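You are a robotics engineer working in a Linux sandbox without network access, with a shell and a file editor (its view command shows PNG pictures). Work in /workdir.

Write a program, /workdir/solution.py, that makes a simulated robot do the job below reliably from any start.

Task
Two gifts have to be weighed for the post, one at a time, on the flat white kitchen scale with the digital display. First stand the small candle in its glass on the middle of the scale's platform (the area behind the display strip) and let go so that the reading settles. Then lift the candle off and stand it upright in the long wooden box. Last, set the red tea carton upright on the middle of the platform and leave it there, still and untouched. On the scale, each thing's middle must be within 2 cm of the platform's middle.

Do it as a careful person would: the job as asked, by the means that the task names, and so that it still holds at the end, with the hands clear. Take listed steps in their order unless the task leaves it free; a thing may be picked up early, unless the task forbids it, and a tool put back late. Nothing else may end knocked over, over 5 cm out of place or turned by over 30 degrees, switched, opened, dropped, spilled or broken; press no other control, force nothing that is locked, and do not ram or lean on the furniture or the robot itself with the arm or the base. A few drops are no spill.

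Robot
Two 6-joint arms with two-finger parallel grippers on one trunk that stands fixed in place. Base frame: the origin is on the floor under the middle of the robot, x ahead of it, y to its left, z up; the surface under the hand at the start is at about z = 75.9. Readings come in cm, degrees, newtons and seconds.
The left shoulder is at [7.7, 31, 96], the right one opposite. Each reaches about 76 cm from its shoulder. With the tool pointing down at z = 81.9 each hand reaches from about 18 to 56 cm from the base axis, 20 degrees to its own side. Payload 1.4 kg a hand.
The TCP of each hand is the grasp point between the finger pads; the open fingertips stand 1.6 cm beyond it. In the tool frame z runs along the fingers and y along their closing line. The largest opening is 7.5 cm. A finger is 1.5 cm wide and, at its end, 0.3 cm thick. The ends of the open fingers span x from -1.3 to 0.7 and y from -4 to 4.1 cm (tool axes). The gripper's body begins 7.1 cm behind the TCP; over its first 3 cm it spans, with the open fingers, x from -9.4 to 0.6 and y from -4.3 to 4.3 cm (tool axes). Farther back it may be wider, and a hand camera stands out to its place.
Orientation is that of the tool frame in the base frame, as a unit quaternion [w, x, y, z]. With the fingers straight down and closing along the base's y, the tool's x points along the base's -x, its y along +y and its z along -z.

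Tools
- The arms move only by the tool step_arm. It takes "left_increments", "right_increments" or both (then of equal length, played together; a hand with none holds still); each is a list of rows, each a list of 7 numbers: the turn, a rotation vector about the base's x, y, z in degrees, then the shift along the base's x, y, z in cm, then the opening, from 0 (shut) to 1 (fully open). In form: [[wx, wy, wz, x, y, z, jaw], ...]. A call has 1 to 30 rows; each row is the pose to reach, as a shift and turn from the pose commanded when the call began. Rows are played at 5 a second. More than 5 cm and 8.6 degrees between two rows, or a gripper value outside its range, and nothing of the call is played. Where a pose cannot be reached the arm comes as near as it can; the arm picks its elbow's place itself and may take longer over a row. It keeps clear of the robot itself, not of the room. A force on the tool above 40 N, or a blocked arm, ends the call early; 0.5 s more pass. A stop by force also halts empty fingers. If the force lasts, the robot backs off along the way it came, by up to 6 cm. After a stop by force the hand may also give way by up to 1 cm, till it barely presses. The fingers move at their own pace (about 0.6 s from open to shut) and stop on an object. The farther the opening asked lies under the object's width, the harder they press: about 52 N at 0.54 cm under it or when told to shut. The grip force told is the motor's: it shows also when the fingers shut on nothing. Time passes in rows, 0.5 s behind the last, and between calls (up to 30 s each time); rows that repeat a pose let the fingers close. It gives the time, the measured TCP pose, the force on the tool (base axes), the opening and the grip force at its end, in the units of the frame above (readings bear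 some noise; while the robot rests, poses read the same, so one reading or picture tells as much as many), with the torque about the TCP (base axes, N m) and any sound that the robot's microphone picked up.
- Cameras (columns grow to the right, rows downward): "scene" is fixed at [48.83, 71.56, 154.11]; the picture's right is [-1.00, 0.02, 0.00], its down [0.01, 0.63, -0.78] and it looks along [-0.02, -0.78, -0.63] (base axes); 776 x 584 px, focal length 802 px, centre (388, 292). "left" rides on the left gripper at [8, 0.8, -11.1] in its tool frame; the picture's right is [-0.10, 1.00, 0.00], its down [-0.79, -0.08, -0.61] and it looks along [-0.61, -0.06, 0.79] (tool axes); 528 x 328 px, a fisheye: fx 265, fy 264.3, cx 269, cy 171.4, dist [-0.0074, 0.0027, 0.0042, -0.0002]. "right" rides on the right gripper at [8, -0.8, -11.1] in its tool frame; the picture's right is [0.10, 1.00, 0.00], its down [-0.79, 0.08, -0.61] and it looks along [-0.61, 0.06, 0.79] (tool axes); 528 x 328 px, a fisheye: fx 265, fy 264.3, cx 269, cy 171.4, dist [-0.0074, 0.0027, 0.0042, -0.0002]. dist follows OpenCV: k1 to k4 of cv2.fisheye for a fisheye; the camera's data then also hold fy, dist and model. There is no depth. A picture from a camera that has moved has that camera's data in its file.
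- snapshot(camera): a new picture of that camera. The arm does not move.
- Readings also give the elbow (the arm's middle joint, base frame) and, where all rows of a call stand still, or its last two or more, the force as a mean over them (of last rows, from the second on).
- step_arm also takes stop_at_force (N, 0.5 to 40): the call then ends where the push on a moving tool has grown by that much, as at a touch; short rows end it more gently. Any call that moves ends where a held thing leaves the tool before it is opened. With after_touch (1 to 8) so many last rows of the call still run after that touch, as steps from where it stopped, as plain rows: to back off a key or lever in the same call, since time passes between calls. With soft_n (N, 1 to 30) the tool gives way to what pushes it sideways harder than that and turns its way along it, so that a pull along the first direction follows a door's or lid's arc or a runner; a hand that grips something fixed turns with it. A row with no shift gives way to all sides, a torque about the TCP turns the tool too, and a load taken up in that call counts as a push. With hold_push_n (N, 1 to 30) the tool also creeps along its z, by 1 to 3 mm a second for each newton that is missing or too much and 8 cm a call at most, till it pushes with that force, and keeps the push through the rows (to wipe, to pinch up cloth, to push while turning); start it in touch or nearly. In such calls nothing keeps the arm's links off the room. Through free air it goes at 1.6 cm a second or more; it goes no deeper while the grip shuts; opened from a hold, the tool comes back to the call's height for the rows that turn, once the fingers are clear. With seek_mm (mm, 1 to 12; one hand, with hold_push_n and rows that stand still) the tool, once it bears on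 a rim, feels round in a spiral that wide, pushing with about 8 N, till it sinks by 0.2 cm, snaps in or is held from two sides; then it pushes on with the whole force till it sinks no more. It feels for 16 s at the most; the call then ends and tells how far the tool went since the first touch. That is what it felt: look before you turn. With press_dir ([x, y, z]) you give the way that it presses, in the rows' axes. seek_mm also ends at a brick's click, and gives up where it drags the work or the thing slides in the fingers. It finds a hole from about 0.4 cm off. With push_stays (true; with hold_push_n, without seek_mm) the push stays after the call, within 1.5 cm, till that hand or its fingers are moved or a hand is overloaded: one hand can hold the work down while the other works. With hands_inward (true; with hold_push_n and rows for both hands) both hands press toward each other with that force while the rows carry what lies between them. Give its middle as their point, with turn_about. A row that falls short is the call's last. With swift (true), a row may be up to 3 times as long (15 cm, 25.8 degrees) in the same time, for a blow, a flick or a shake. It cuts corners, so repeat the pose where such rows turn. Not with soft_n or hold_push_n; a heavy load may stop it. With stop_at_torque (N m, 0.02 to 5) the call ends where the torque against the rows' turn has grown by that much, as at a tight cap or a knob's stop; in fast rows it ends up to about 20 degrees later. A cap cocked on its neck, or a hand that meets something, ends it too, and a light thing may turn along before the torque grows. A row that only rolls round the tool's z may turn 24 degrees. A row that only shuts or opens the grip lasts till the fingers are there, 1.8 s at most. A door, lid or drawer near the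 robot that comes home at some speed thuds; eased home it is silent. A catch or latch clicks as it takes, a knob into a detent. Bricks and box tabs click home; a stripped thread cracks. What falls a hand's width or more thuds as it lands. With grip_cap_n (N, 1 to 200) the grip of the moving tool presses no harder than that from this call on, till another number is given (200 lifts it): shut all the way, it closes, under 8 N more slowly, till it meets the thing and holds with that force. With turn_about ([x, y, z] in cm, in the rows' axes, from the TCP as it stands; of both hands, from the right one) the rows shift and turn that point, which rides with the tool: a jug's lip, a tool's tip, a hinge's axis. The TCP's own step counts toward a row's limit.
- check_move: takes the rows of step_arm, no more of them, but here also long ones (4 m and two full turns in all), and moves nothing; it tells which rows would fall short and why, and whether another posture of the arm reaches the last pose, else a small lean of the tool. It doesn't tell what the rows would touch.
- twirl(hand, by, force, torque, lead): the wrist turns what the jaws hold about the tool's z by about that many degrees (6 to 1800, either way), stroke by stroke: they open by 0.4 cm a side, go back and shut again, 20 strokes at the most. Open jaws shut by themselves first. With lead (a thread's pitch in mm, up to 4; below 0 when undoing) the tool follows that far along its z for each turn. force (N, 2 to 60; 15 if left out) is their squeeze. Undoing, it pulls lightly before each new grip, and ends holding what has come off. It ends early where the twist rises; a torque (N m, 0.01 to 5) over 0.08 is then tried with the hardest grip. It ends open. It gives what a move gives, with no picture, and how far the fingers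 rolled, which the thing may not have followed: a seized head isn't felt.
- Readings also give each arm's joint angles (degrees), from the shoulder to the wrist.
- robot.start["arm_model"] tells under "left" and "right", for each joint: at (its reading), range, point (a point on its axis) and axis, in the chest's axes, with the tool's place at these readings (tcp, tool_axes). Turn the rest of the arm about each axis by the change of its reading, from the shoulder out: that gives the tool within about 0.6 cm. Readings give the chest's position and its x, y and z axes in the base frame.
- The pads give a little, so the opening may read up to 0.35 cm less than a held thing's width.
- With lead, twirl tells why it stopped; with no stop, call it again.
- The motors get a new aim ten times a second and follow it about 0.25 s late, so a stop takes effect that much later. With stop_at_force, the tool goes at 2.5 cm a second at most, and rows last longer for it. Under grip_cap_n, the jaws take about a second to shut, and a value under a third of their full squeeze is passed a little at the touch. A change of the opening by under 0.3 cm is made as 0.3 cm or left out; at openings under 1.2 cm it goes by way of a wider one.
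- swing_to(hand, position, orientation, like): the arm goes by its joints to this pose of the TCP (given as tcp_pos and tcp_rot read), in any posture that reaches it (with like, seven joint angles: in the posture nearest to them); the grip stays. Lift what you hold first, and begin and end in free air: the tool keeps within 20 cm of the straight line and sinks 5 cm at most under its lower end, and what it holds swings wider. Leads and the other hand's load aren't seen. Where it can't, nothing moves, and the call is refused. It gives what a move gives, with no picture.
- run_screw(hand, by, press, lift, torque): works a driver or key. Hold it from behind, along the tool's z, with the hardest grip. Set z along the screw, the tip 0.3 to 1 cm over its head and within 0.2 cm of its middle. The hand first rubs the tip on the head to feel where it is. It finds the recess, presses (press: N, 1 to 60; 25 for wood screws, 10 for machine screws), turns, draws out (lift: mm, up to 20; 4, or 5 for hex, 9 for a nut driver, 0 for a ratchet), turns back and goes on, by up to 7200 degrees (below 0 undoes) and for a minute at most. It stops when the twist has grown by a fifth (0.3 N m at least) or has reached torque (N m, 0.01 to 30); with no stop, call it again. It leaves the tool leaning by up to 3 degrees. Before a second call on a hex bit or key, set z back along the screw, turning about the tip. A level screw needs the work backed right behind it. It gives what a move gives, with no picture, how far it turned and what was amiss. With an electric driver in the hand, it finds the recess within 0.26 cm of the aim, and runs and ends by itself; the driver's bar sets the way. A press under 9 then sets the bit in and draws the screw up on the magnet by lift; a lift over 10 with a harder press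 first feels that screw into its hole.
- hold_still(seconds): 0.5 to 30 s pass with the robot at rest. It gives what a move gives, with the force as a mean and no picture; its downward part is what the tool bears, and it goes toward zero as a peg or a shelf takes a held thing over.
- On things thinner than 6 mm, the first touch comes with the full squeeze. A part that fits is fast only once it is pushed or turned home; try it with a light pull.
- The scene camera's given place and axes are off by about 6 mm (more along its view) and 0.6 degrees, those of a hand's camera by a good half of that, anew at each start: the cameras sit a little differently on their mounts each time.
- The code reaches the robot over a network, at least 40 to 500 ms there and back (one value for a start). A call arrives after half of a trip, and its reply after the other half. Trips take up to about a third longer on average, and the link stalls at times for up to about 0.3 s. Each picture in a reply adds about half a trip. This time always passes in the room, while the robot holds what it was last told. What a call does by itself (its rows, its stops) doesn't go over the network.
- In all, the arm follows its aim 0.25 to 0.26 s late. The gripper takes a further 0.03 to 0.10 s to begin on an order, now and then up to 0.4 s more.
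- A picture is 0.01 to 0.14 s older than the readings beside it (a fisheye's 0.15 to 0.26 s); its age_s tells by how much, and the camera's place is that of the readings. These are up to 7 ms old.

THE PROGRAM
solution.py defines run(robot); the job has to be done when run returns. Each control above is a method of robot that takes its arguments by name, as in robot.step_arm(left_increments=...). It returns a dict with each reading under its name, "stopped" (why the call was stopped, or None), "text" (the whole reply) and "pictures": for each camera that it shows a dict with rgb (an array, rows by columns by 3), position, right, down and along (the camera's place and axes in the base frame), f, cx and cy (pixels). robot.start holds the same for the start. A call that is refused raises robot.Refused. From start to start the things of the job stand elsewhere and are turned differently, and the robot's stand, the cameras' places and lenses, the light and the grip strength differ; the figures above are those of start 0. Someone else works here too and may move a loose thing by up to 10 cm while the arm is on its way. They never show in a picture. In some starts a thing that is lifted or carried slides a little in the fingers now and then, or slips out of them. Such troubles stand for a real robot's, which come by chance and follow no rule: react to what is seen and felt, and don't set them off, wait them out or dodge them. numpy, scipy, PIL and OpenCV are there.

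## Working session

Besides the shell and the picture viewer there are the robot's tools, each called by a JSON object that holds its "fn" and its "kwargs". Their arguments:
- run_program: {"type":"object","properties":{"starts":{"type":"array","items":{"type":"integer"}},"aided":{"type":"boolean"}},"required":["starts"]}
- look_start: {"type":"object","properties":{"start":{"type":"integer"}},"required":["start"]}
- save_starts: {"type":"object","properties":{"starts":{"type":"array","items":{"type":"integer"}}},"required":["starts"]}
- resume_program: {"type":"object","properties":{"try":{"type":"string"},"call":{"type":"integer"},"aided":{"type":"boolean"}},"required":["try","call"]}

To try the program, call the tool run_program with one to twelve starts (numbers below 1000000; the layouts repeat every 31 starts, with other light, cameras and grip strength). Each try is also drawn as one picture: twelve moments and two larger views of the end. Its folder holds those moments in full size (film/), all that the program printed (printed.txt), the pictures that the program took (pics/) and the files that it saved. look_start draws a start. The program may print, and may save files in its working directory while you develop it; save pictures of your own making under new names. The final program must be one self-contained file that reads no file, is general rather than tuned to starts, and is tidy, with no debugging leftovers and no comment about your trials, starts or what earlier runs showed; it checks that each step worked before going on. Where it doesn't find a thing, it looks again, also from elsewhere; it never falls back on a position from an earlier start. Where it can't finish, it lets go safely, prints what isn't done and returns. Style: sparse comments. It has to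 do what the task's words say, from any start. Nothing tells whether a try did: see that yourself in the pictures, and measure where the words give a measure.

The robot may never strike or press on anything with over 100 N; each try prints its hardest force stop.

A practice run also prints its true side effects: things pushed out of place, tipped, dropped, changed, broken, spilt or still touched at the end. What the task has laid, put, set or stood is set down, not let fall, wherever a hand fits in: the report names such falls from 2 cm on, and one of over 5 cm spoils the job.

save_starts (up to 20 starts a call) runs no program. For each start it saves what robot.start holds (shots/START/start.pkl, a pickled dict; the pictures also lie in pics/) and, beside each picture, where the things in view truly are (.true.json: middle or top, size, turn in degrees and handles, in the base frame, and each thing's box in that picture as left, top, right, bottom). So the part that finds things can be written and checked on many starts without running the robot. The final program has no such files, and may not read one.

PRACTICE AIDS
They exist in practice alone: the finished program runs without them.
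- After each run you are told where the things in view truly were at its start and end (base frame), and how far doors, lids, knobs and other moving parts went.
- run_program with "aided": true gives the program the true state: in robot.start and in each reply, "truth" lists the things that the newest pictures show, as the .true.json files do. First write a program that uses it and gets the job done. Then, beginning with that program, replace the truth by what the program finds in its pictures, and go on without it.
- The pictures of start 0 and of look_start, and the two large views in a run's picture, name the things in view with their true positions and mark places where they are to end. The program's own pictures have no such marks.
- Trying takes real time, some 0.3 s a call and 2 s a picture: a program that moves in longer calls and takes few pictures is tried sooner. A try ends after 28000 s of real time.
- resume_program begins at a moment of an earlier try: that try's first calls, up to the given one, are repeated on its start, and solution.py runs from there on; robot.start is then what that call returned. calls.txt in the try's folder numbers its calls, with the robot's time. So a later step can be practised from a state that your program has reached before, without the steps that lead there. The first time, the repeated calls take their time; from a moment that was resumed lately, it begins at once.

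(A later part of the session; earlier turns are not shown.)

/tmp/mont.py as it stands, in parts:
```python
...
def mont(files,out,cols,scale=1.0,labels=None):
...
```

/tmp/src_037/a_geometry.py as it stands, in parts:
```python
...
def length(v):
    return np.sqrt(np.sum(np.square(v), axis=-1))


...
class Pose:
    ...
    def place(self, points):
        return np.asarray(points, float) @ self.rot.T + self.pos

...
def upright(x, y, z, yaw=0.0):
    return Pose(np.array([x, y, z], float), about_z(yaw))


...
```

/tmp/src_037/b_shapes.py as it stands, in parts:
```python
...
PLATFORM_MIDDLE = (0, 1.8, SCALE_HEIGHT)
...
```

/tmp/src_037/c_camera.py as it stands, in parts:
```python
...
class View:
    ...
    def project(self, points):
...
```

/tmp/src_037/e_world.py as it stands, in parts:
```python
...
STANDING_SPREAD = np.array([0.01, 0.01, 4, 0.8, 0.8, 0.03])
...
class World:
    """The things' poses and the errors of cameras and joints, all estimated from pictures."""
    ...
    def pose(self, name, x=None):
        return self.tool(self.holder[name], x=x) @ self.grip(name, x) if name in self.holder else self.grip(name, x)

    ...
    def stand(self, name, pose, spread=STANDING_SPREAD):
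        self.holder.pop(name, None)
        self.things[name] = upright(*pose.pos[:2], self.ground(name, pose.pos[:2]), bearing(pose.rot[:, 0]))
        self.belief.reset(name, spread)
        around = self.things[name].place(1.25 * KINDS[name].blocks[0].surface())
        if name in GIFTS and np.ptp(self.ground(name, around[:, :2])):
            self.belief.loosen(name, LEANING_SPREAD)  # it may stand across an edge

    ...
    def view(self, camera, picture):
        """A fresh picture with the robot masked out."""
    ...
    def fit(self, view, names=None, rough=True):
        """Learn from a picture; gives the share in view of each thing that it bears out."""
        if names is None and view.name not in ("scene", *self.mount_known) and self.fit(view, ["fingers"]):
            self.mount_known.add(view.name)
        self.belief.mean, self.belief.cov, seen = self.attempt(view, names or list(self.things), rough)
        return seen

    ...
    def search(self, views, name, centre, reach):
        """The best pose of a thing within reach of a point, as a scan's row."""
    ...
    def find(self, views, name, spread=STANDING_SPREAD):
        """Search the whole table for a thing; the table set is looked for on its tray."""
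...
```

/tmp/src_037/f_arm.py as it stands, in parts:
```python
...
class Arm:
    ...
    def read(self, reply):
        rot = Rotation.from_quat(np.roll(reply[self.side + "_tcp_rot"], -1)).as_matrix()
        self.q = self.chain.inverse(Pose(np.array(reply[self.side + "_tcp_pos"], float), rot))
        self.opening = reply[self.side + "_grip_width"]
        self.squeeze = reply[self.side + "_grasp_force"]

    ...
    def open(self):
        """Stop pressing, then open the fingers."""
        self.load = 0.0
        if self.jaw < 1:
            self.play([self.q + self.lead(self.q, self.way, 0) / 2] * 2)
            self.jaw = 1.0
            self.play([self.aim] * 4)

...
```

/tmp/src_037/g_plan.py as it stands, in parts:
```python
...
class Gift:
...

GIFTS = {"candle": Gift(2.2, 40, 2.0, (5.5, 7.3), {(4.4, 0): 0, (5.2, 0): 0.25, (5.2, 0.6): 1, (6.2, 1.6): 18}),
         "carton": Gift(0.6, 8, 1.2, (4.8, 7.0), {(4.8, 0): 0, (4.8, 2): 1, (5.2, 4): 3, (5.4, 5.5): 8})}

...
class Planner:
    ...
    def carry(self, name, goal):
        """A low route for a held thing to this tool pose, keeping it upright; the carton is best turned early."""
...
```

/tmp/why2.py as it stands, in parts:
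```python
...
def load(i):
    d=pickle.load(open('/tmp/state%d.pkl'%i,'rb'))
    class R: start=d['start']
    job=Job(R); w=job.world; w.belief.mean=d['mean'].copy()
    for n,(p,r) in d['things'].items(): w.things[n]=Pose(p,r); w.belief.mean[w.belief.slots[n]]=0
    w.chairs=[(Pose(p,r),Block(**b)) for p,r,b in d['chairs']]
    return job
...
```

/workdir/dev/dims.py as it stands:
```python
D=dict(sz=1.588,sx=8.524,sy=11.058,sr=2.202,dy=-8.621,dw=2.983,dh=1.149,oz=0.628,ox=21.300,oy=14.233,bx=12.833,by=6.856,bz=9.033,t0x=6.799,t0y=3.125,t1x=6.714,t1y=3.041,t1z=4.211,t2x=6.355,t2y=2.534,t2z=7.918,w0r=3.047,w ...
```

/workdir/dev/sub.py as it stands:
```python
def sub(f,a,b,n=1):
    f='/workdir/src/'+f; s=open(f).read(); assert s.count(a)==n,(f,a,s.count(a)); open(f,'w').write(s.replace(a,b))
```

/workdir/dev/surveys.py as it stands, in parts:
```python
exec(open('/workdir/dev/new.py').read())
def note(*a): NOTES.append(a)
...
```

{"fn": "run_program", "kwargs": {"starts": [524,525,526,527,528,529,530,531,532,533,534,535]}}

```text
start 524: the program ran to its end; ended at 257 s after 105 calls; force stops 0; side effects: none; picture: runs/037_start524/film.png
truly, at the start (base frame, cm): jar candle middle [69.7, 11.0, 80.1], turned -135.0 degrees; kitchen scale pan top [50.7, -3.1, 77.8], turned -45.0 degrees; peg box top [20.4, 10.4, 76.7], turned 156.0 degrees; tea box middle [62.8, -19.2, 79.9], turned -135.0 degrees; peg box middle [20.4, 10.4, 80.5], turned 156.0 degrees; kitchen scale tare button middle [47.2, -14.3, 77.9], slid to -0.0 (shut 0.0, open 0.2); kitchen scale middle [49.4, -4.4, 76.9], turned -45.0 degrees
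truly, at the end (base frame, cm): jar candle middle [22.6, 7.4, 80.0], turned -158.0 degrees; kitchen scale pan top [50.7, -3.1, 77.8], turned -45.0 degrees; tea box middle [50.9, -2.9, 81.7], turned -179.0 degrees
truly, parts that move: kitchen scale tare button slides from 0 (shut) to 2 (open) mm: -0 at the start, -0 to -0 on the way, -0 at the end; table lamp switch turns from 0 (shut) to 50 (open) degrees: 50 at the start, 50 to 50 on the way, 50 at the end
Setback: something has been moved

start 525: the program ran to its end; ended at 222 s after 99 calls; force stops 0; side effects: none; picture: runs/037_start525/film.png
truly, at the start (base frame, cm): jar candle middle [71.2, -16.8, 80.1], turned 135.0 degrees; kitchen scale pan top [57.1, 2.3, 77.8], turned -135.0 degrees; peg box top [71.2, 26.8, 76.7], turned 43.0 degrees; tea box middle [41.0, -9.9, 79.9], turned 135.0 degrees; kitchen scale tare button middle [45.9, 5.7, 77.9], slid to -0.0 (shut 0.0, open 0.2); table pepper shaker middle [60.0, -21.8, 81.0], turned 135.0 degrees; kitchen scale middle [55.9, 3.5, 76.9], turned -135.0 degrees; table salt shaker middle [63.3, -26.5, 81.0], turned 135.0 degrees
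truly, at the end (base frame, cm): jar candle middle [69.3, 24.8, 80.0], turned 139.0 degrees; kitchen scale pan top [57.1, 2.3, 77.8], turned -135.0 degrees; peg box top [71.2, 26.8, 76.7], turned 44.0 degrees; tea box middle [57.4, 2.1, 81.7], turned -179.0 degrees
truly, parts that move: kitchen scale tare button slides from 0 (shut) to 2 (open) mm: -0 at the start, -0 to -0 on the way, -0 at the end; table lamp switch turns from 0 (shut) to 50 (open) degrees: 50 at the start, 50 to 50 on the way, 50 at the end

start 526: the program ran to its end; ended at 220 s after 100 calls; force stops 0; side effects: none; picture: runs/037_start526/film.png
truly, at the start (base frame, cm): jar candle middle [73.3, 7.6, 80.1], turned -135.0 degrees; kitchen scale pan top [54.3, -6.5, 77.8], turned -45.0 degrees; peg box top [30.0, 10.6, 76.7], turned 128.0 degrees; tea box middle [66.5, -22.6, 79.9], turned -135.0 degrees; peg box middle [30.0, 10.6, 80.5], turned 128.0 degrees; kitchen scale tare button middle [50.8, -17.7, 77.9], slid to -0.0 (shut 0.0, open 0.2); kitchen scale middle [53.0, -7.8, 76.9], turned -45.0 degrees; wad of napkins middle [72.7, 19.2, 83.6], turned -95.0 degrees; wad of napkins middle [74.4, 18.6, 84.0], turned -95.0 degrees; napkin holder middle [73.5, 19.1, 81.8], turned -95.0 degrees
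truly, at the end (base frame, cm): jar candle middle [29.8, 10.3, 80.0], turned 172.0 degrees; kitchen scale pan top [54.3, -6.5, 77.8], turned -45.0 degrees; tea box middle [54.6, -6.3, 81.7], turned 177.0 degrees
truly, parts that move: kitchen scale tare button slides from 0 (shut) to 2 (open) mm: -0 at the start, -0 to -0 on the way, -0 at the end; table lamp switch turns from 0 (shut) to 50 (open) degrees: 50 at the start, 50 to 50 on the way, 50 at the end

start 527: the program ran to its end; ended at 236 s after 104 calls; force stops 0; side effects: none; picture: runs/037_start527/film.png
truly, at the start (base frame, cm): jar candle middle [73.3, 7.6, 80.1], turned -135.0 degrees; kitchen scale pan top [54.3, -6.5, 77.8], turned -45.0 degrees; peg box top [26.2, 8.8, 76.7], turned 95.0 degrees; tea box middle [66.5, -22.6, 79.9], turned -135.0 degrees; kitchen scale tare button middle [50.8, -17.7, 77.9], slid to -0.0 (shut 0.0, open 0.2); kitchen scale middle [53.0, -7.8, 76.9], turned -45.0 degrees; peg box middle [26.2, 8.8, 80.5], turned 95.0 degrees
truly, at the end (base frame, cm): jar candle middle [26.2, 8.8, 80.0], turned -173.0 degrees; kitchen scale pan top [54.3, -6.5, 77.8], turned -45.0 degrees; peg box top [26.2, 8.8, 76.7], turned 95.0 degrees; tea box middle [54.5, -6.5, 81.7], turned 175.0 degrees
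truly, parts that move: kitchen scale tare button slides from 0 (shut) to 2 (open) mm: -0 at the start, -0 to -0 on the way, -0 at the end; table lamp switch turns from 0 (shut) to 50 (open) degrees: 50 at the start, 50 to 50 on the way, 50 at the end
Setback: something has been moved

start 528: the program ran to its end; ended at 221 s after 93 calls; force stops 0; side effects: none; picture: runs/037_start528/film.png
truly, at the start (base frame, cm): jar candle middle [71.2, -16.8, 80.1], turned 135.0 degrees; kitchen scale pan top [57.1, 2.3, 77.8], turned -135.0 degrees; peg box top [67.6, 29.0, 76.7], turned -37.0 degrees; tea box middle [41.0, -9.9, 79.9], turned 135.0 degrees; kitchen scale tare button middle [45.9, 5.7, 77.9], slid to -0.0 (shut 0.0, open 0.2); kitchen scale middle [55.9, 3.5, 76.9], turned -135.0 degrees; table pepper shaker middle [60.0, -21.8, 81.0], turned 135.0 degrees; table salt shaker middle [63.3, -26.5, 81.0], turned 135.0 degrees; peg box middle [67.6, 29.0, 80.5], turned -37.0 degrees
truly, at the end (base frame, cm): jar candle middle [65.4, 31.2, 80.0], turned -138.0 degrees; peg box top [67.6, 29.0, 76.7], turned -37.0 degrees; tea box middle [57.5, 2.2, 81.7], turned -179.0 degrees
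truly, parts that move: kitchen scale tare button slides from 0 (shut) to 2 (open) mm: -0 at the start, -0 to -0 on the way, -0 at the end; table lamp switch turns from 0 (shut) to 50 (open) degrees: 50 at the start, 50 to 50 on the way, 50 at the end

start 529: the program ran to its end; ended at 295 s after 108 calls; force stops 0; side effects: none; picture: runs/037_start529/film.png
truly, at the start (base frame, cm): jar candle middle [73.3, 7.6, 80.1], turned -135.0 degrees; kitchen scale pan top [54.3, -6.5, 77.8], turned -45.0 degrees; peg box top [31.1, 2.1, 76.7], turned -140.0 degrees; tea box middle [66.5, -22.6, 79.9], turned -135.0 degrees; peg box middle [31.1, 2.1, 80.5], turned -140.0 degrees; kitchen scale tare button middle [50.8, -17.7, 77.9], slid to -0.0 (shut 0.0, open 0.2); kitchen scale middle [53.0, -7.8, 76.9], turned -45.0 degrees; wad of napkins middle [72.7, 19.2, 83.6], turned -95.0 degrees
truly, at the end (base frame, cm): jar candle middle [31.0, 2.4, 80.0], turned 105.0 degrees; kitchen scale pan top [54.3, -6.5, 77.8], turned -45.0 degrees; peg box top [31.1, 2.1, 76.7], turned -140.0 degrees; tea box middle [54.8, -6.2, 81.7], turned 176.0 degrees
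truly, parts that move: kitchen scale tare button slides from 0 (shut) to 2 (open) mm: -0 at the start, -0 to -0 on the way, -0 at the end; table lamp switch turns from 0 (shut) to 50 (open) degrees: 50 at the start, 50 to 50 on the way, 50 at the end

start 530: the program ran to its end; ended at 257 s after 105 calls; force stops 0; side effects: none; picture: runs/037_start530/film.png
truly, at the start (base frame, cm): jar candle middle [69.8, 11.1, 80.1], turned -135.0 degrees; kitchen scale pan top [50.8, -3.0, 77.8], turned -45.0 degrees; peg box top [25.0, 8.8, 76.7], turned -88.0 degrees; tea box middle [62.9, -19.1, 79.9], turned -135.0 degrees; kitchen scale tare button middle [47.3, -14.2, 77.9], slid to -0.0 (shut 0.0, open 0.2); peg box middle [25.0, 8.8, 80.5], turned -88.0 degrees; kitchen scale middle [49.5, -4.2, 76.9], turned -45.0 degrees; wad of napkins middle [69.2, 22.7, 83.6], turned -95.0 degrees; wad of napkins middle [70.8, 22.2, 84.0], turned -95.0 degrees; napkin holder middle [70.0, 22.6, 81.8], turned -95.0 degrees; table pepper shaker middle [74.8, -0.1, 81.0], turned -135.0 degrees; oval tray middle [75.7, 14.1, 76.4], turned -85.0 degrees
truly, at the end (base frame, cm): jar candle middle [25.2, 8.9, 80.0], turned -177.0 degrees; kitchen scale pan top [50.8, -3.0, 77.8], turned -45.0 degrees; peg box top [25.0, 8.8, 76.7], turned -88.0 degrees; tea box middle [50.8, -2.9, 81.7], turned -179.0 degrees
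truly, parts that move: kitchen scale tare button slides from 0 (shut) to 2 (open) mm: -0 at the start, -0 to -0 on the way, -0 at the end; table lamp switch turns from 0 (shut) to 50 (open) degrees: 50 at the start, 50 to 50 on the way, 50 at the end
Setback: something has been moved

start 531: the program ran to its end; ended at 230 s after 93 calls; force stops 0; side effects: none; picture: runs/037_start531/film.png
truly, at the start (base frame, cm): jar candle middle [76.9, 11.1, 80.1], turned -135.0 degrees; kitchen scale pan top [57.8, -3.0, 77.8], turned -45.0 degrees; peg box top [31.2, 11.6, 76.7], turned -29.0 degrees; tea box middle [70.0, -19.1, 79.9], turned -135.0 degrees; peg box middle [31.2, 11.6, 80.5], turned -29.0 degrees; kitchen scale tare button middle [54.4, -14.2, 77.9], slid to -0.0 (shut 0.0, open 0.2); kitchen scale middle [56.6, -4.2, 76.9], turned -45.0 degrees; wad of napkins middle [76.2, 22.7, 83.6], turned -95.0 degrees; wad of napkins middle [77.9, 22.2, 84.0], turned -95.0 degrees; napkin holder middle [77.1, 22.6, 81.8], turned -95.0 degrees
truly, at the end (base frame, cm): jar candle middle [31.2, 11.7, 80.0], turned -165.0 degrees; kitchen scale pan top [57.8, -3.0, 77.8], turned -45.0 degrees; peg box top [31.2, 11.6, 76.7], turned -29.0 degrees; tea box middle [58.1, -3.0, 81.7], turned -167.0 degrees
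truly, parts that move: kitchen scale tare button slides from 0 (shut) to 2 (open) mm: -0 at the start, -0 to -0 on the way, -0 at the end; table lamp switch turns from 0 (shut) to 50 (open) degrees: 50 at the start, 50 to 50 on the way, 50 at the end

start 532: the program ran to its end; ended at 222 s after 100 calls; force stops 0; side effects: none; picture: runs/037_start532/film.png
truly, at the start (base frame, cm): jar candle middle [71.2, -16.8, 80.1], turned 135.0 degrees; kitchen scale pan top [57.1, 2.3, 77.8], turned -135.0 degrees; tea box middle [41.0, -9.9, 79.9], turned 135.0 degrees; kitchen scale tare button middle [45.9, 5.7, 77.9], slid to -0.0 (shut 0.0, open 0.2); table pepper shaker middle [60.0, -21.8, 81.0], turned 135.0 degrees; kitchen scale middle [55.9, 3.5, 76.9], turned -135.0 degrees; table salt shaker middle [63.3, -26.5, 81.0], turned 135.0 degrees; battery table lamp middle [72.8, -29.7, 89.8], turned 135.0 degrees; oval tray middle [74.2, -22.6, 76.4], turned -175.0 degrees; peg box middle [74.0, 30.3, 80.5], turned -139.0 degrees; table lamp switch middle [74.7, -27.8, 79.3], turned to 50.0 degrees (shut 0.0, open 50.0)
truly, at the end (base frame, cm): jar candle middle [70.4, 26.3, 80.0], turned 167.0 degrees; tea box middle [57.3, 2.3, 81.7], turned -178.0 degrees
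truly, parts that move: kitchen scale tare button slides from 0 (shut) to 2 (open) mm: -0 at the start, -0 to -0 on the way, -0 at the end; table lamp switch turns from 0 (shut) to 50 (open) degrees: 50 at the start, 50 to 50 on the way, 50 at the end
Setback: something has been moved

start 533: the program ran to its end; ended at 286 s after 112 calls; force stops 0; side effects: none; picture: runs/037_start533/film.png
truly, at the start (base frame, cm): jar candle middle [73.3, 7.6, 80.1], turned -135.0 degrees; kitchen scale pan top [54.3, -6.5, 77.8], turned -45.0 degrees; peg box top [30.5, 2.1, 76.7], turned 47.0 degrees; tea box middle [66.5, -22.6, 79.9], turned -135.0 degrees; peg box middle [30.5, 2.1, 80.5], turned 47.0 degrees; kitchen scale tare button middle [50.8, -17.7, 77.9], slid to -0.0 (shut 0.0, open 0.2); kitchen scale middle [53.0, -7.8, 76.9], turned -45.0 degrees; wad of napkins middle [72.7, 19.2, 83.6], turned -95.0 degrees; wad of napkins middle [74.4, 18.6, 84.0], turned -95.0 degrees; napkin holder middle [73.5, 19.1, 81.8], turned -95.0 degrees
truly, at the end (base frame, cm): jar candle middle [30.5, 2.1, 80.0], turned 110.0 degrees; tea box middle [54.5, -6.5, 81.7], turned 176.0 degrees
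truly, parts that move: kitchen scale tare button slides from 0 (shut) to 2 (open) mm: -0 at the start, -0 to -0 on the way, -0 at the end; table lamp switch turns from 0 (shut) to 50 (open) degrees: 50 at the start, 50 to 50 on the way, 50 at the end
Setback: stopped in row 6 (left hand): the held thing left the tool; the commanded pose is now the measured one

start 534: the program ran to its end; ended at 232 s after 119 calls; force stops 0; side effects: none; picture: runs/037_start534/film.png
truly, at the start (base frame, cm): jar candle middle [69.8, 11.1, 80.1], turned -135.0 degrees; kitchen scale pan top [52.0, -3.8, 77.8], turned -45.0 degrees; peg box top [32.6, 9.8, 76.7], turned 109.0 degrees; tea box middle [62.9, -19.1, 79.9], turned -135.0 degrees; peg box middle [32.6, 9.8, 80.5], turned 109.0 degrees; kitchen scale tare button middle [48.6, -15.1, 77.9], slid to -0.0 (shut 0.0, open 0.2); kitchen scale middle [50.8, -5.1, 76.9], turned -45.0 degrees; wad of napkins middle [69.2, 22.7, 83.6], turned -95.0 degrees; wad of napkins middle [70.8, 22.2, 84.0], turned -95.0 degrees; napkin holder middle [70.0, 22.6, 81.8], turned -95.0 degrees
truly, at the end (base frame, cm): jar candle middle [32.3, 9.7, 80.0], turned 134.0 degrees; kitchen scale pan top [52.0, -3.8, 77.8], turned -45.0 degrees; peg box top [32.6, 9.8, 76.7], turned 109.0 degrees; tea box middle [52.2, -4.3, 81.7], turned -90.0 degrees
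truly, parts that move: kitchen scale tare button slides from 0 (shut) to 2 (open) mm: -0 at the start, -0 to -0 on the way, -0 at the end; table lamp switch turns from 0 (shut) to 50 (open) degrees: 50 at the start, 50 to 50 on the way, 50 at the end

start 535: the program ran to its end; ended at 228 s after 95 calls; force stops 0; side effects: none; picture: runs/037_start535/film.png
truly, at the start (base frame, cm): jar candle middle [76.9, 11.1, 80.1], turned -135.0 degrees; kitchen scale pan top [57.8, -3.0, 77.8], turned -45.0 degrees; peg box top [29.8, 12.4, 76.7], turned 112.0 degrees; tea box middle [70.0, -19.1, 79.9], turned -135.0 degrees; peg box middle [29.8, 12.4, 80.5], turned 112.0 degrees; kitchen scale tare button middle [54.4, -14.2, 77.9], slid to -0.0 (shut 0.0, open 0.2); kitchen scale middle [56.6, -4.2, 76.9], turned -45.0 degrees; wad of napkins middle [76.2, 22.7, 83.6], turned -95.0 degrees; wad of napkins middle [77.9, 22.2, 84.0], turned -95.0 degrees; napkin holder middle [77.1, 22.6, 81.8], turned -95.0 degrees
truly, at the end (base frame, cm): jar candle middle [30.8, 8.8, 80.0], turned -160.0 degrees; kitchen scale pan top [57.8, -3.0, 77.8], turned -45.0 degrees; tea box middle [58.1, -2.9, 81.7], turned 178.0 degrees
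truly, parts that move: kitchen scale tare button slides from 0 (shut) to 2 (open) mm: -0 at the start, -0 to -0 on the way, -0 at the end; table lamp switch turns from 0 (shut) to 50 (open) degrees: 50 at the start, 50 to 50 on the way, 50 at the end
```

```bash
cd /workdir && ls runs/037_start533 runs/037_start533/pics | head -30 | tr '\n' ' '; echo; grep -n -A1 hold_still runs/037_start533/calls.txt; head -c 600 $(ls runs/037_start533/pics/*scene.json | head -1); cat mont.py | head -20
```

```text
runs/037_start533: calls.txt film film.png pics printed.txt solution.py  runs/037_start533/pics: 000_left.json 000_left.png 000_right.json 000_right.png 000_scene.json 000_scene.png 004_scene.json 004_scene.png 006_left.json 006_left.png 009_left.json 009_left.png 013_right.json 013_right.png 015_right.json 015_right.png 020_left.json 020_left.png 021_scene.json 021_scene.png 023_left.json 
56:56 152.9 s hold_still
57-57 153.3 s snapshot
58:58 155.3 s hold_still
59-59 155.8 s snapshot
--
110:110 284.7 s hold_still
111-111 285.1 s snapshot
{"position": [49.82, 52.09, 162.28], "right": [-1.0, 0.0087, 0.0], "down": [0.0068, 0.7864, -0.6177], "along": [-0.0053, -0.6176, -0.7865], "f": 802.3, "cx": 388.0, "cy": 292.0, "age_s": 0.099}import sys,cv2,numpy as np
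def mont(files,out,cols,scale=1.0,labels=None):
    ims=[]
    for i,f in enumerate(files):
        im=cv2.imread(f) if isinstance(f,str) else f
        im=cv2.resize(im,None,fx=scale,fy=scale,interpolation=cv2.INTER_AREA if scale<1 else cv2.INTER_CUBIC)
        if labels: cv2.putText(im,str(labels[i]),(4,18),0,0.6,(0,255,255),2)
        ims.append(im)
    h=max(i.shape[0] for i in ims); w=max(i.shape[1] for i in ims)
    rows=(len(ims)+cols-1)//cols
    M=np.zeros((rows*h,cols*w,3),np.uint8)
    for i,im in enumerate(ims): M[i//cols*h:i//cols*h+im.shape[0],i%cols*w:i%cols*w+im.shape[1]]=im
    cv2.imwrite(out,M)
```

```bash
cd /workdir && cat > dev/weighed.py <<'E'
"""weighed.py RUN... : candle against the platform's middle in the scene picture after the settling wait"""
exec(open('/workdir/dev/new.py').read())
import re
def note(*a): pass
ims=[];labels=[]
for run in sys.argv[1:]:
    calls=[l.split() for l in open(run+'/calls.txt') if l.strip()[0].isdigit()]
    waits=[i for i in range(1,len(calls)) if calls[i][3]=='hold_still' and float(calls[i][1])-float(calls[i-1][1])>3.5]
    files=sorted(glob.glob(run+'/pics/*_scene.png')); out=[]
    for i in waits:
        f=next(f for f in files if int(os.path.basename(f)[:3])>=int(calls[i][0]))
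        name='carton' if i==waits[-1] else 'candle'
        pic=json.load(open(f[:-3]+'json')); pic['rgb']=cv2.imread(f)[...,::-1].copy()
        w=World({}); v=w.view('scene',pic)
        w.find([v],'scale'); w.fit(v,['scale'],rough=False); sc=w.pose('scale'); mid=sc.place(PLATFORM_MIDDLE)
        ev,x,y,yaw=w.search([v],name,mid[:2],5); w.stand(name,upright(x,y,0,yaw)); w.fit(v,['scale',name],rough=False)
        sc=w.pose('scale'); mid=sc.place(PLATFORM_MIDDLE)
        out.append('%s %.1f cm'%(name,length(w.pose(name).pos[:2]-mid[:2])))
        if name=='candle':
            u=v.project(mid[None])[0].astype(int); im=pic['rgb'][max(u[1]-110,0):u[1]+90,max(u[0]-130,0):u[0]+130,::-1]
            ims.append(np.ascontiguousarray(im)); labels.append(run.split('start')[-1])
    print(run,*out,sep='  ')
mont(ims,'/tmp/m.png',4,1.3,labels)
E
python3 dev/weighed.py runs/037_start*
```

```text
runs/037_start524  candle 2.2 cm  carton 50.7 cm
runs/037_start525  candle 0.1 cm  carton 57.1 cm
runs/037_start526  candle 0.3 cm  carton 55.4 cm
runs/037_start527  candle 55.4 cm  carton 55.3 cm
runs/037_start528  candle 0.4 cm  carton 57.2 cm
runs/037_start529  candle 3.4 cm  carton 54.5 cm
runs/037_start530  candle 3.2 cm  carton 50.3 cm
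runs/037_start531  candle 53.5 cm  carton 56.0 cm
runs/037_start532  candle 0.1 cm  carton 58.7 cmTraceback (most recent call last):
  File "/workdir/dev/weighed.py", line 15, in <module>
    w.find([v],'scale'); w.fit(v,['scale'],rough=False); sc=w.pose('scale'); mid=sc.place(PLATFORM_MIDDLE)
                         ~~~~~^^^^^^^^^^^^^^^^^^^^^^^^^
  File "/workdir/src/e_world.py", line 294, in fit
    self.belief.mean, self.belief.cov, seen = self.attempt(view, names or list(self.things), rough)
                                              ~~~~~~~~~~~~^^^^^^^^^^^^^^^^^^^^^^^^^^^^^^^^^^^^^^^^^
  File "/workdir/src/e_world.py", line 278, in attempt
    traces = self.traces(view, names, x)
  File "/workdir/src/e_world.py", line 217, in traces
    return [trace for name in names for trace in [self.trace(view, name, x)] if len(trace.rows) >= 6]
                                                  ~~~~~~~~~~^^^^^^^^^^^^^^^
  File "/workdir/src/e_world.py", line 190, in trace
    pose = self.outlined(view, name, x)
  File "/workdir/src/e_world.py", line 185, in outlined
    pose = self.tool(view.name, view.q, x) if name == "fingers" else self.pose(name, x)
                                                                     ~~~~~~~~~^^^^^^^^^
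  File "/workdir/src/e_world.py", line 109, in pose
    return self.tool(self.holder[name], x=x) @ self.grip(name, x) if name in self.holder else self.grip(name, x)
                                                                                              ~~~~~~~~~^^^^^^^^^
  File "/workdir/src/e_world.py", line 106, in grip
    return nudged(self.things[name], self.error(name, x))
                  ~~~~~~~~~~~^^^^^^
KeyError: 'scale'
```

View /tmp/m.png

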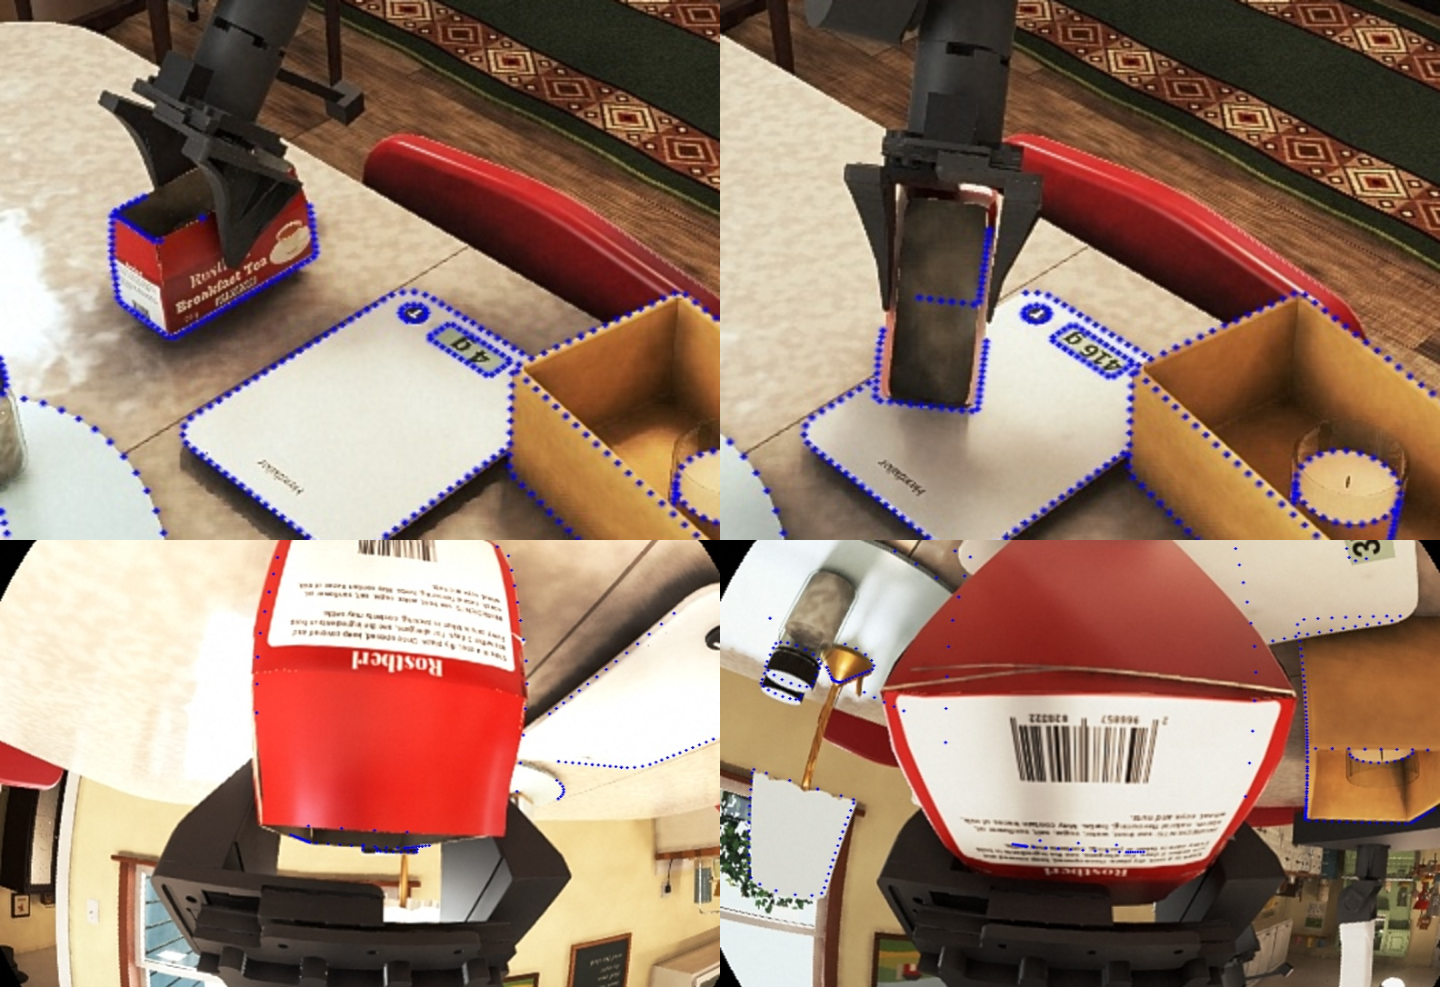

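```bash
cd /workdir && ls runs/037_start524/pics/*.png | xargs -n1 basename | tr '\n' ' '; echo; head -3 runs/037_start524/calls.txt; grep -c snapshot runs/037_start524/calls.txt; grep -B2 -A2 hold_still runs/037_start524/calls.txt; grep snapshot runs/037_start524/calls.txt | cut -d' ' -f1 | tr '\n' ' '
```

```text
000_left.png 000_right.png 000_scene.png 004_scene.png 006_left.png 009_left.png 013_right.png 015_right.png 020_left.png 021_scene.png 023_left.png 026_left.png 027_scene.png 030_left.png 031_scene.png 033_left.png 036_left.png 038_left.png 042_left.png 043_scene.png 046_left.png 047_scene.png 054_left.png 055_scene.png 059_right.png 062_right.png 063_scene.png 066_right.png 067_scene.png 069_right.png 072_right.png 075_right.png 077_right.png 080_right.png 081_scene.png 083_right.png 084_scene.png 091_right.png 092_scene.png 094_right.png 095_scene.png 097_right.png 099_right.png 101_right.png 105_right.png 106_scene.png 109_right.png 110_scene.png 118_right.png 119_scene.png 122_right.png 123_scene.png 
1 4.2 s step_arm
2 8.4 s step_arm
3 8.6 s snapshot
49
44 112.7 s snapshot
45 120.3 s step_arm
46 125.0 s hold_still
47 125.2 s snapshot
48 126.9 s hold_still
49 127.1 s snapshot
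50 127.4 s snapshot
--
101 244.2 s snapshot
102 251.3 s step_arm
103 256.0 s hold_still
104 256.3 s snapshot
105 256.6 s snapshot
3 5 7 10 12 15 16 18 20 21 23 24 26 28 30 33 34 36 37 43 44 47 49 50 52 53 55 58 60 62 65 66 68 69 75 76 78 79 81 83 85 88 89 92 93 100 101 104 105 
```

```bash
cd /workdir && cat > dev/weighed.py <<'E'
"""weighed.py RUN... : each gift against the platform's middle in the scene picture after the settling wait"""
exec(open('/workdir/dev/new.py').read())
def note(*a): pass
def load(w,f):
    pic=json.load(open(f[:-3]+'json')); pic['rgb']=cv2.imread(f)[...,::-1].copy(); return w.view('scene',pic)
ims=[];labels=[]
for run in sys.argv[1:]:
    calls=[l.split() for l in open(run+'/calls.txt') if l.strip()[0].isdigit()]
    waits=[i for i in range(1,len(calls)) if calls[i][3]=='hold_still' and float(calls[i][1])-float(calls[i-1][1])>3.5]
    files=[f for f in sorted(glob.glob(run+'/pics/*.png')) if not os.path.basename(f).startswith('000')]
    snaps=[i for i,c in enumerate(calls) if c[3]=='snapshot']; assert len(snaps)==len(files); out=[]
    for i in waits:
        f=next(f for k,f in zip(snaps,files) if k>i and 'scene' in f)
        name='carton' if i==waits[-1] else 'candle'
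        w=World({}); v=load(w,files[0]); w.find([v],'scale',STANDING_SPREAD*(1,1,2,5,5,1)); w.fit(v,['scale'],rough=False)
        mid=w.pose('scale').place(PLATFORM_MIDDLE); v=load(w,f)
        ev,x,y,yaw=w.search([v],name,mid[:2],5); w.stand(name,upright(x,y,0,yaw)); w.fit(v,['scale',name],rough=False)
        mid=w.pose('scale').place(PLATFORM_MIDDLE)
        out.append('%s %.1f cm'%(name,length(w.pose(name).pos[:2]-mid[:2])))
        if name=='candle':
            u=v.project(mid[None])[0].astype(int); im=v.rgb[max(u[1]-100,0):u[1]+90,max(u[0]-130,0):u[0]+130,::-1]
            ims.append(np.ascontiguousarray(im)); labels.append(run.split('start')[-1])
    print(run,*out,sep='  ')
mont(ims,'/tmp/weighed.png',4,1.3,labels)
E
python3 dev/weighed.py runs/037_start*
```

```text
runs/037_start524  candle 0.3 cm  carton 0.2 cm
runs/037_start525  candle 0.1 cm  carton 1.1 cm
runs/037_start526  candle 0.3 cm  carton 0.6 cm
runs/037_start527  candle 0.4 cm  carton 0.1 cm
runs/037_start528  candle 0.2 cm  carton 0.7 cm
runs/037_start529  candle 0.2 cm  carton 1.1 cm
runs/037_start530  candle 0.3 cm  carton 0.4 cm
runs/037_start531  candle 0.6 cm  carton 0.2 cm
runs/037_start532  candle 0.0 cm  carton 0.5 cm
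runs/037_start533  candle 0.0 cm  carton 0.3 cm
runs/037_start534  candle 0.3 cm  carton 1.6 cm
runs/037_start535  candle 0.1 cm  carton 0.5 cm
```

View /tmp/weighed.png

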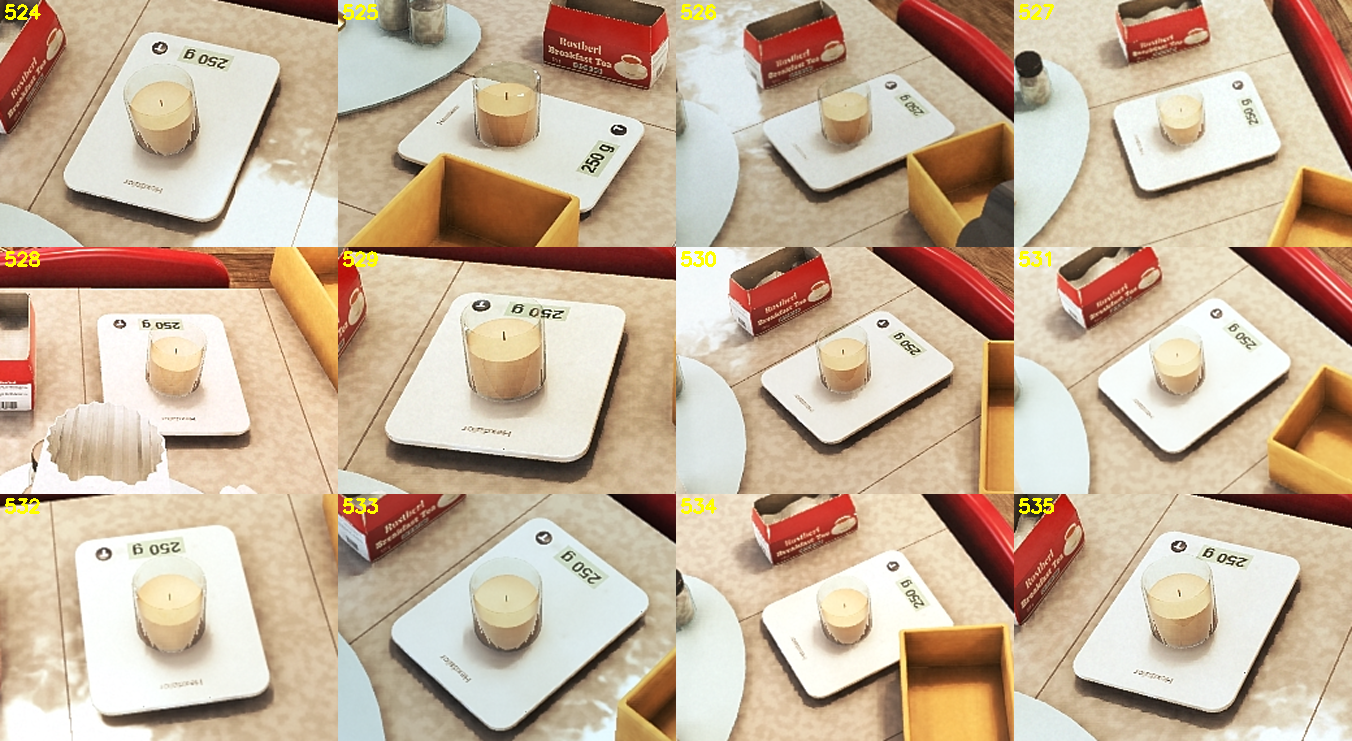

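View /workdir/runs/037_start533/film.png

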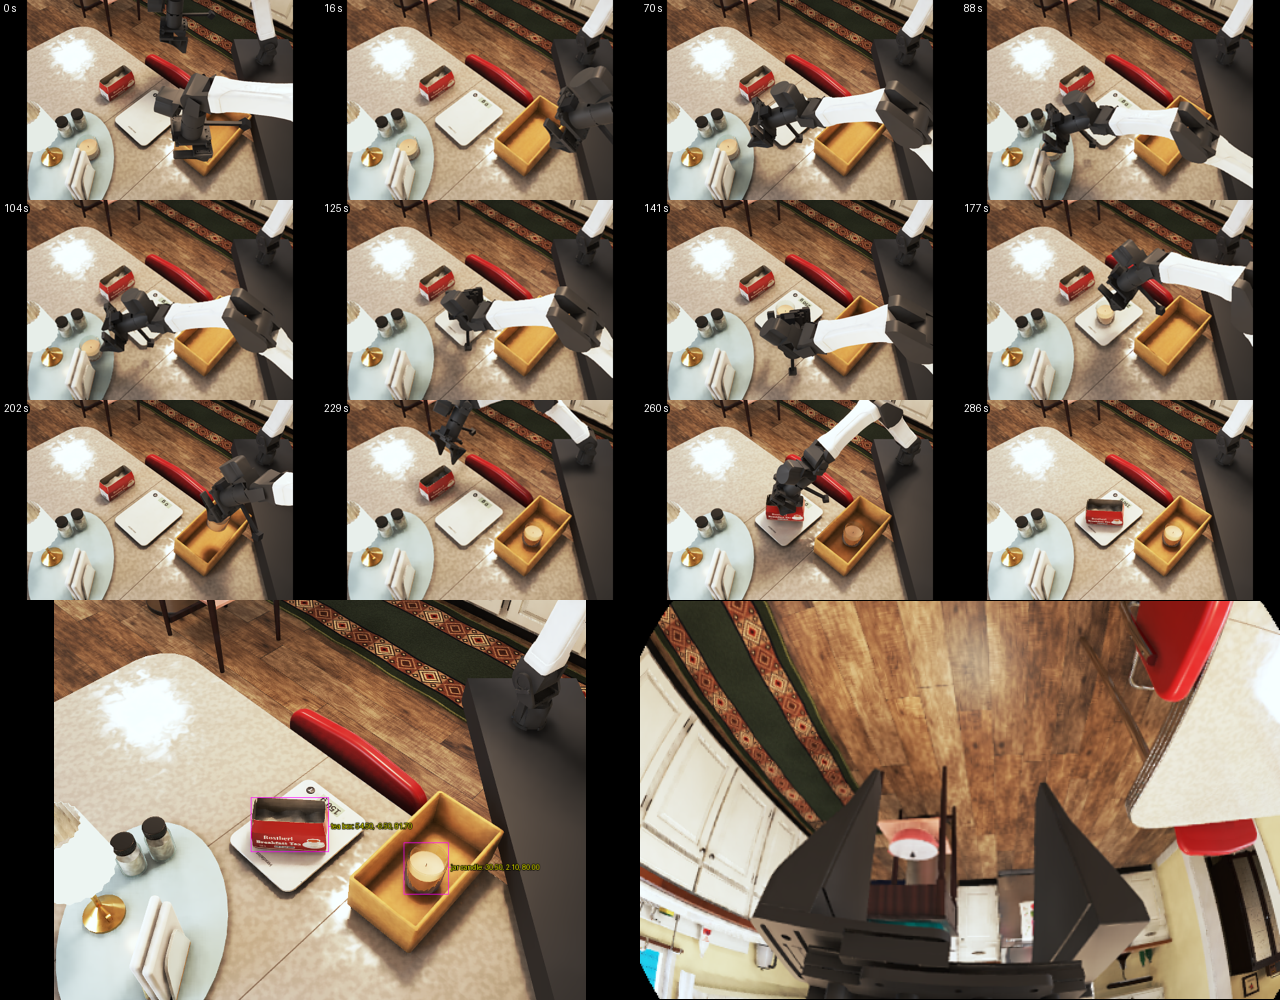

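```bash
cd /workdir && python3 - <<'E'
import glob,re,numpy as np,cv2
for name in ('candle','carton'):
    lift=[];carry=[]
    for f in sorted(glob.glob('runs/034_start*/dev.txt')):
        cur=None;prev=7.5;k=0
        for l in open(f):
            m=re.search(r'plan (\w+)',l)
            if m: cur=m.group(1)
            m=re.search(r'follow \w+ n=(\d+) miss \[(.*?)\].* ([\d.]+)$',l)
            if m:
                w=float(m.group(3)); z=float(m.group(2).split()[2]); k=k+1 if w<7.3 else 0
                if cur==name and k==1: lift.append(z)
                if cur==name and k==2: carry.append(z)
    print(name,'lift',np.round(np.percentile(lift,[10,50,90]),2),'carry',np.round(np.percentile(carry,[10,50,90]),2),len(lift))
ims=[cv2.resize(cv2.imread(sorted(glob.glob(f'runs/037_start{s}/pics/*scene.png'))[-1]),None,fx=.9,fy=.9) for s in (534,529)]
cv2.imwrite('/tmp/ends.png',np.hstack(ims))
E
```

```text
candle lift [-0.79 -0.53 -0.24] carry [-0.4  -0.1   0.14] 25
carton lift [-0.98 -0.75 -0.51] carry [-0.61 -0.4   0.23] 15
```

View /tmp/ends.png

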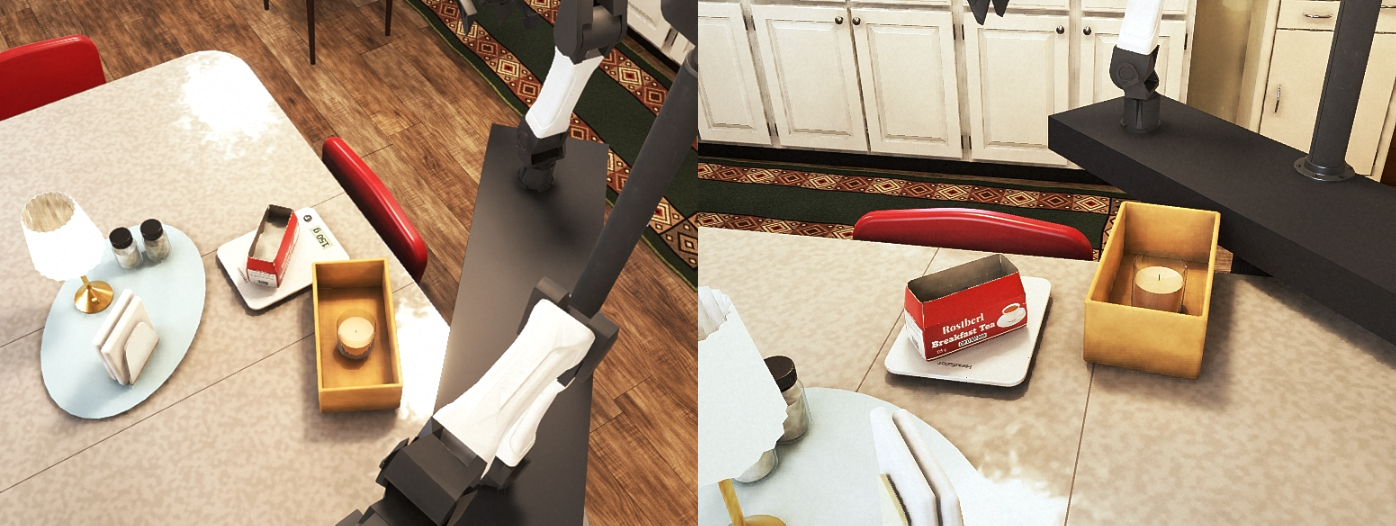

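```bash
cd /workdir && python3 - <<'E'
exec(open('/workdir/dev/sub.py').read())
sub('g_plan.py','Gift(2.2, 40,','Gift(2.5, 40,')
sub('g_plan.py','Gift(0.6, 8,','Gift(1.5, 8,')
E
dev/final.sh; diff solution.py /tmp/final_037.py; cp solution.py /tmp/final_038.py
```

```text
1163,1164c1163,1164
< GIFTS = {"candle": Gift(2.5, 40, 2.0, (5.5, 7.3), {(4.4, 0): 0, (5.2, 0): 0.25, (5.2, 0.6): 1, (6.2, 1.6): 18}),
<          "carton": Gift(1.5, 8, 1.2, (4.8, 7.0), {(4.8, 0): 0, (4.8, 2): 1, (5.2, 4): 3, (5.4, 5.5): 8})}
---
> GIFTS = {"candle": Gift(2.2, 40, 2.0, (5.5, 7.3), {(4.4, 0): 0, (5.2, 0): 0.25, (5.2, 0.6): 1, (6.2, 1.6): 18}),
>          "carton": Gift(0.6, 8, 1.2, (4.8, 7.0), {(4.8, 0): 0, (4.8, 2): 1, (5.2, 4): 3, (5.4, 5.5): 8})}
```

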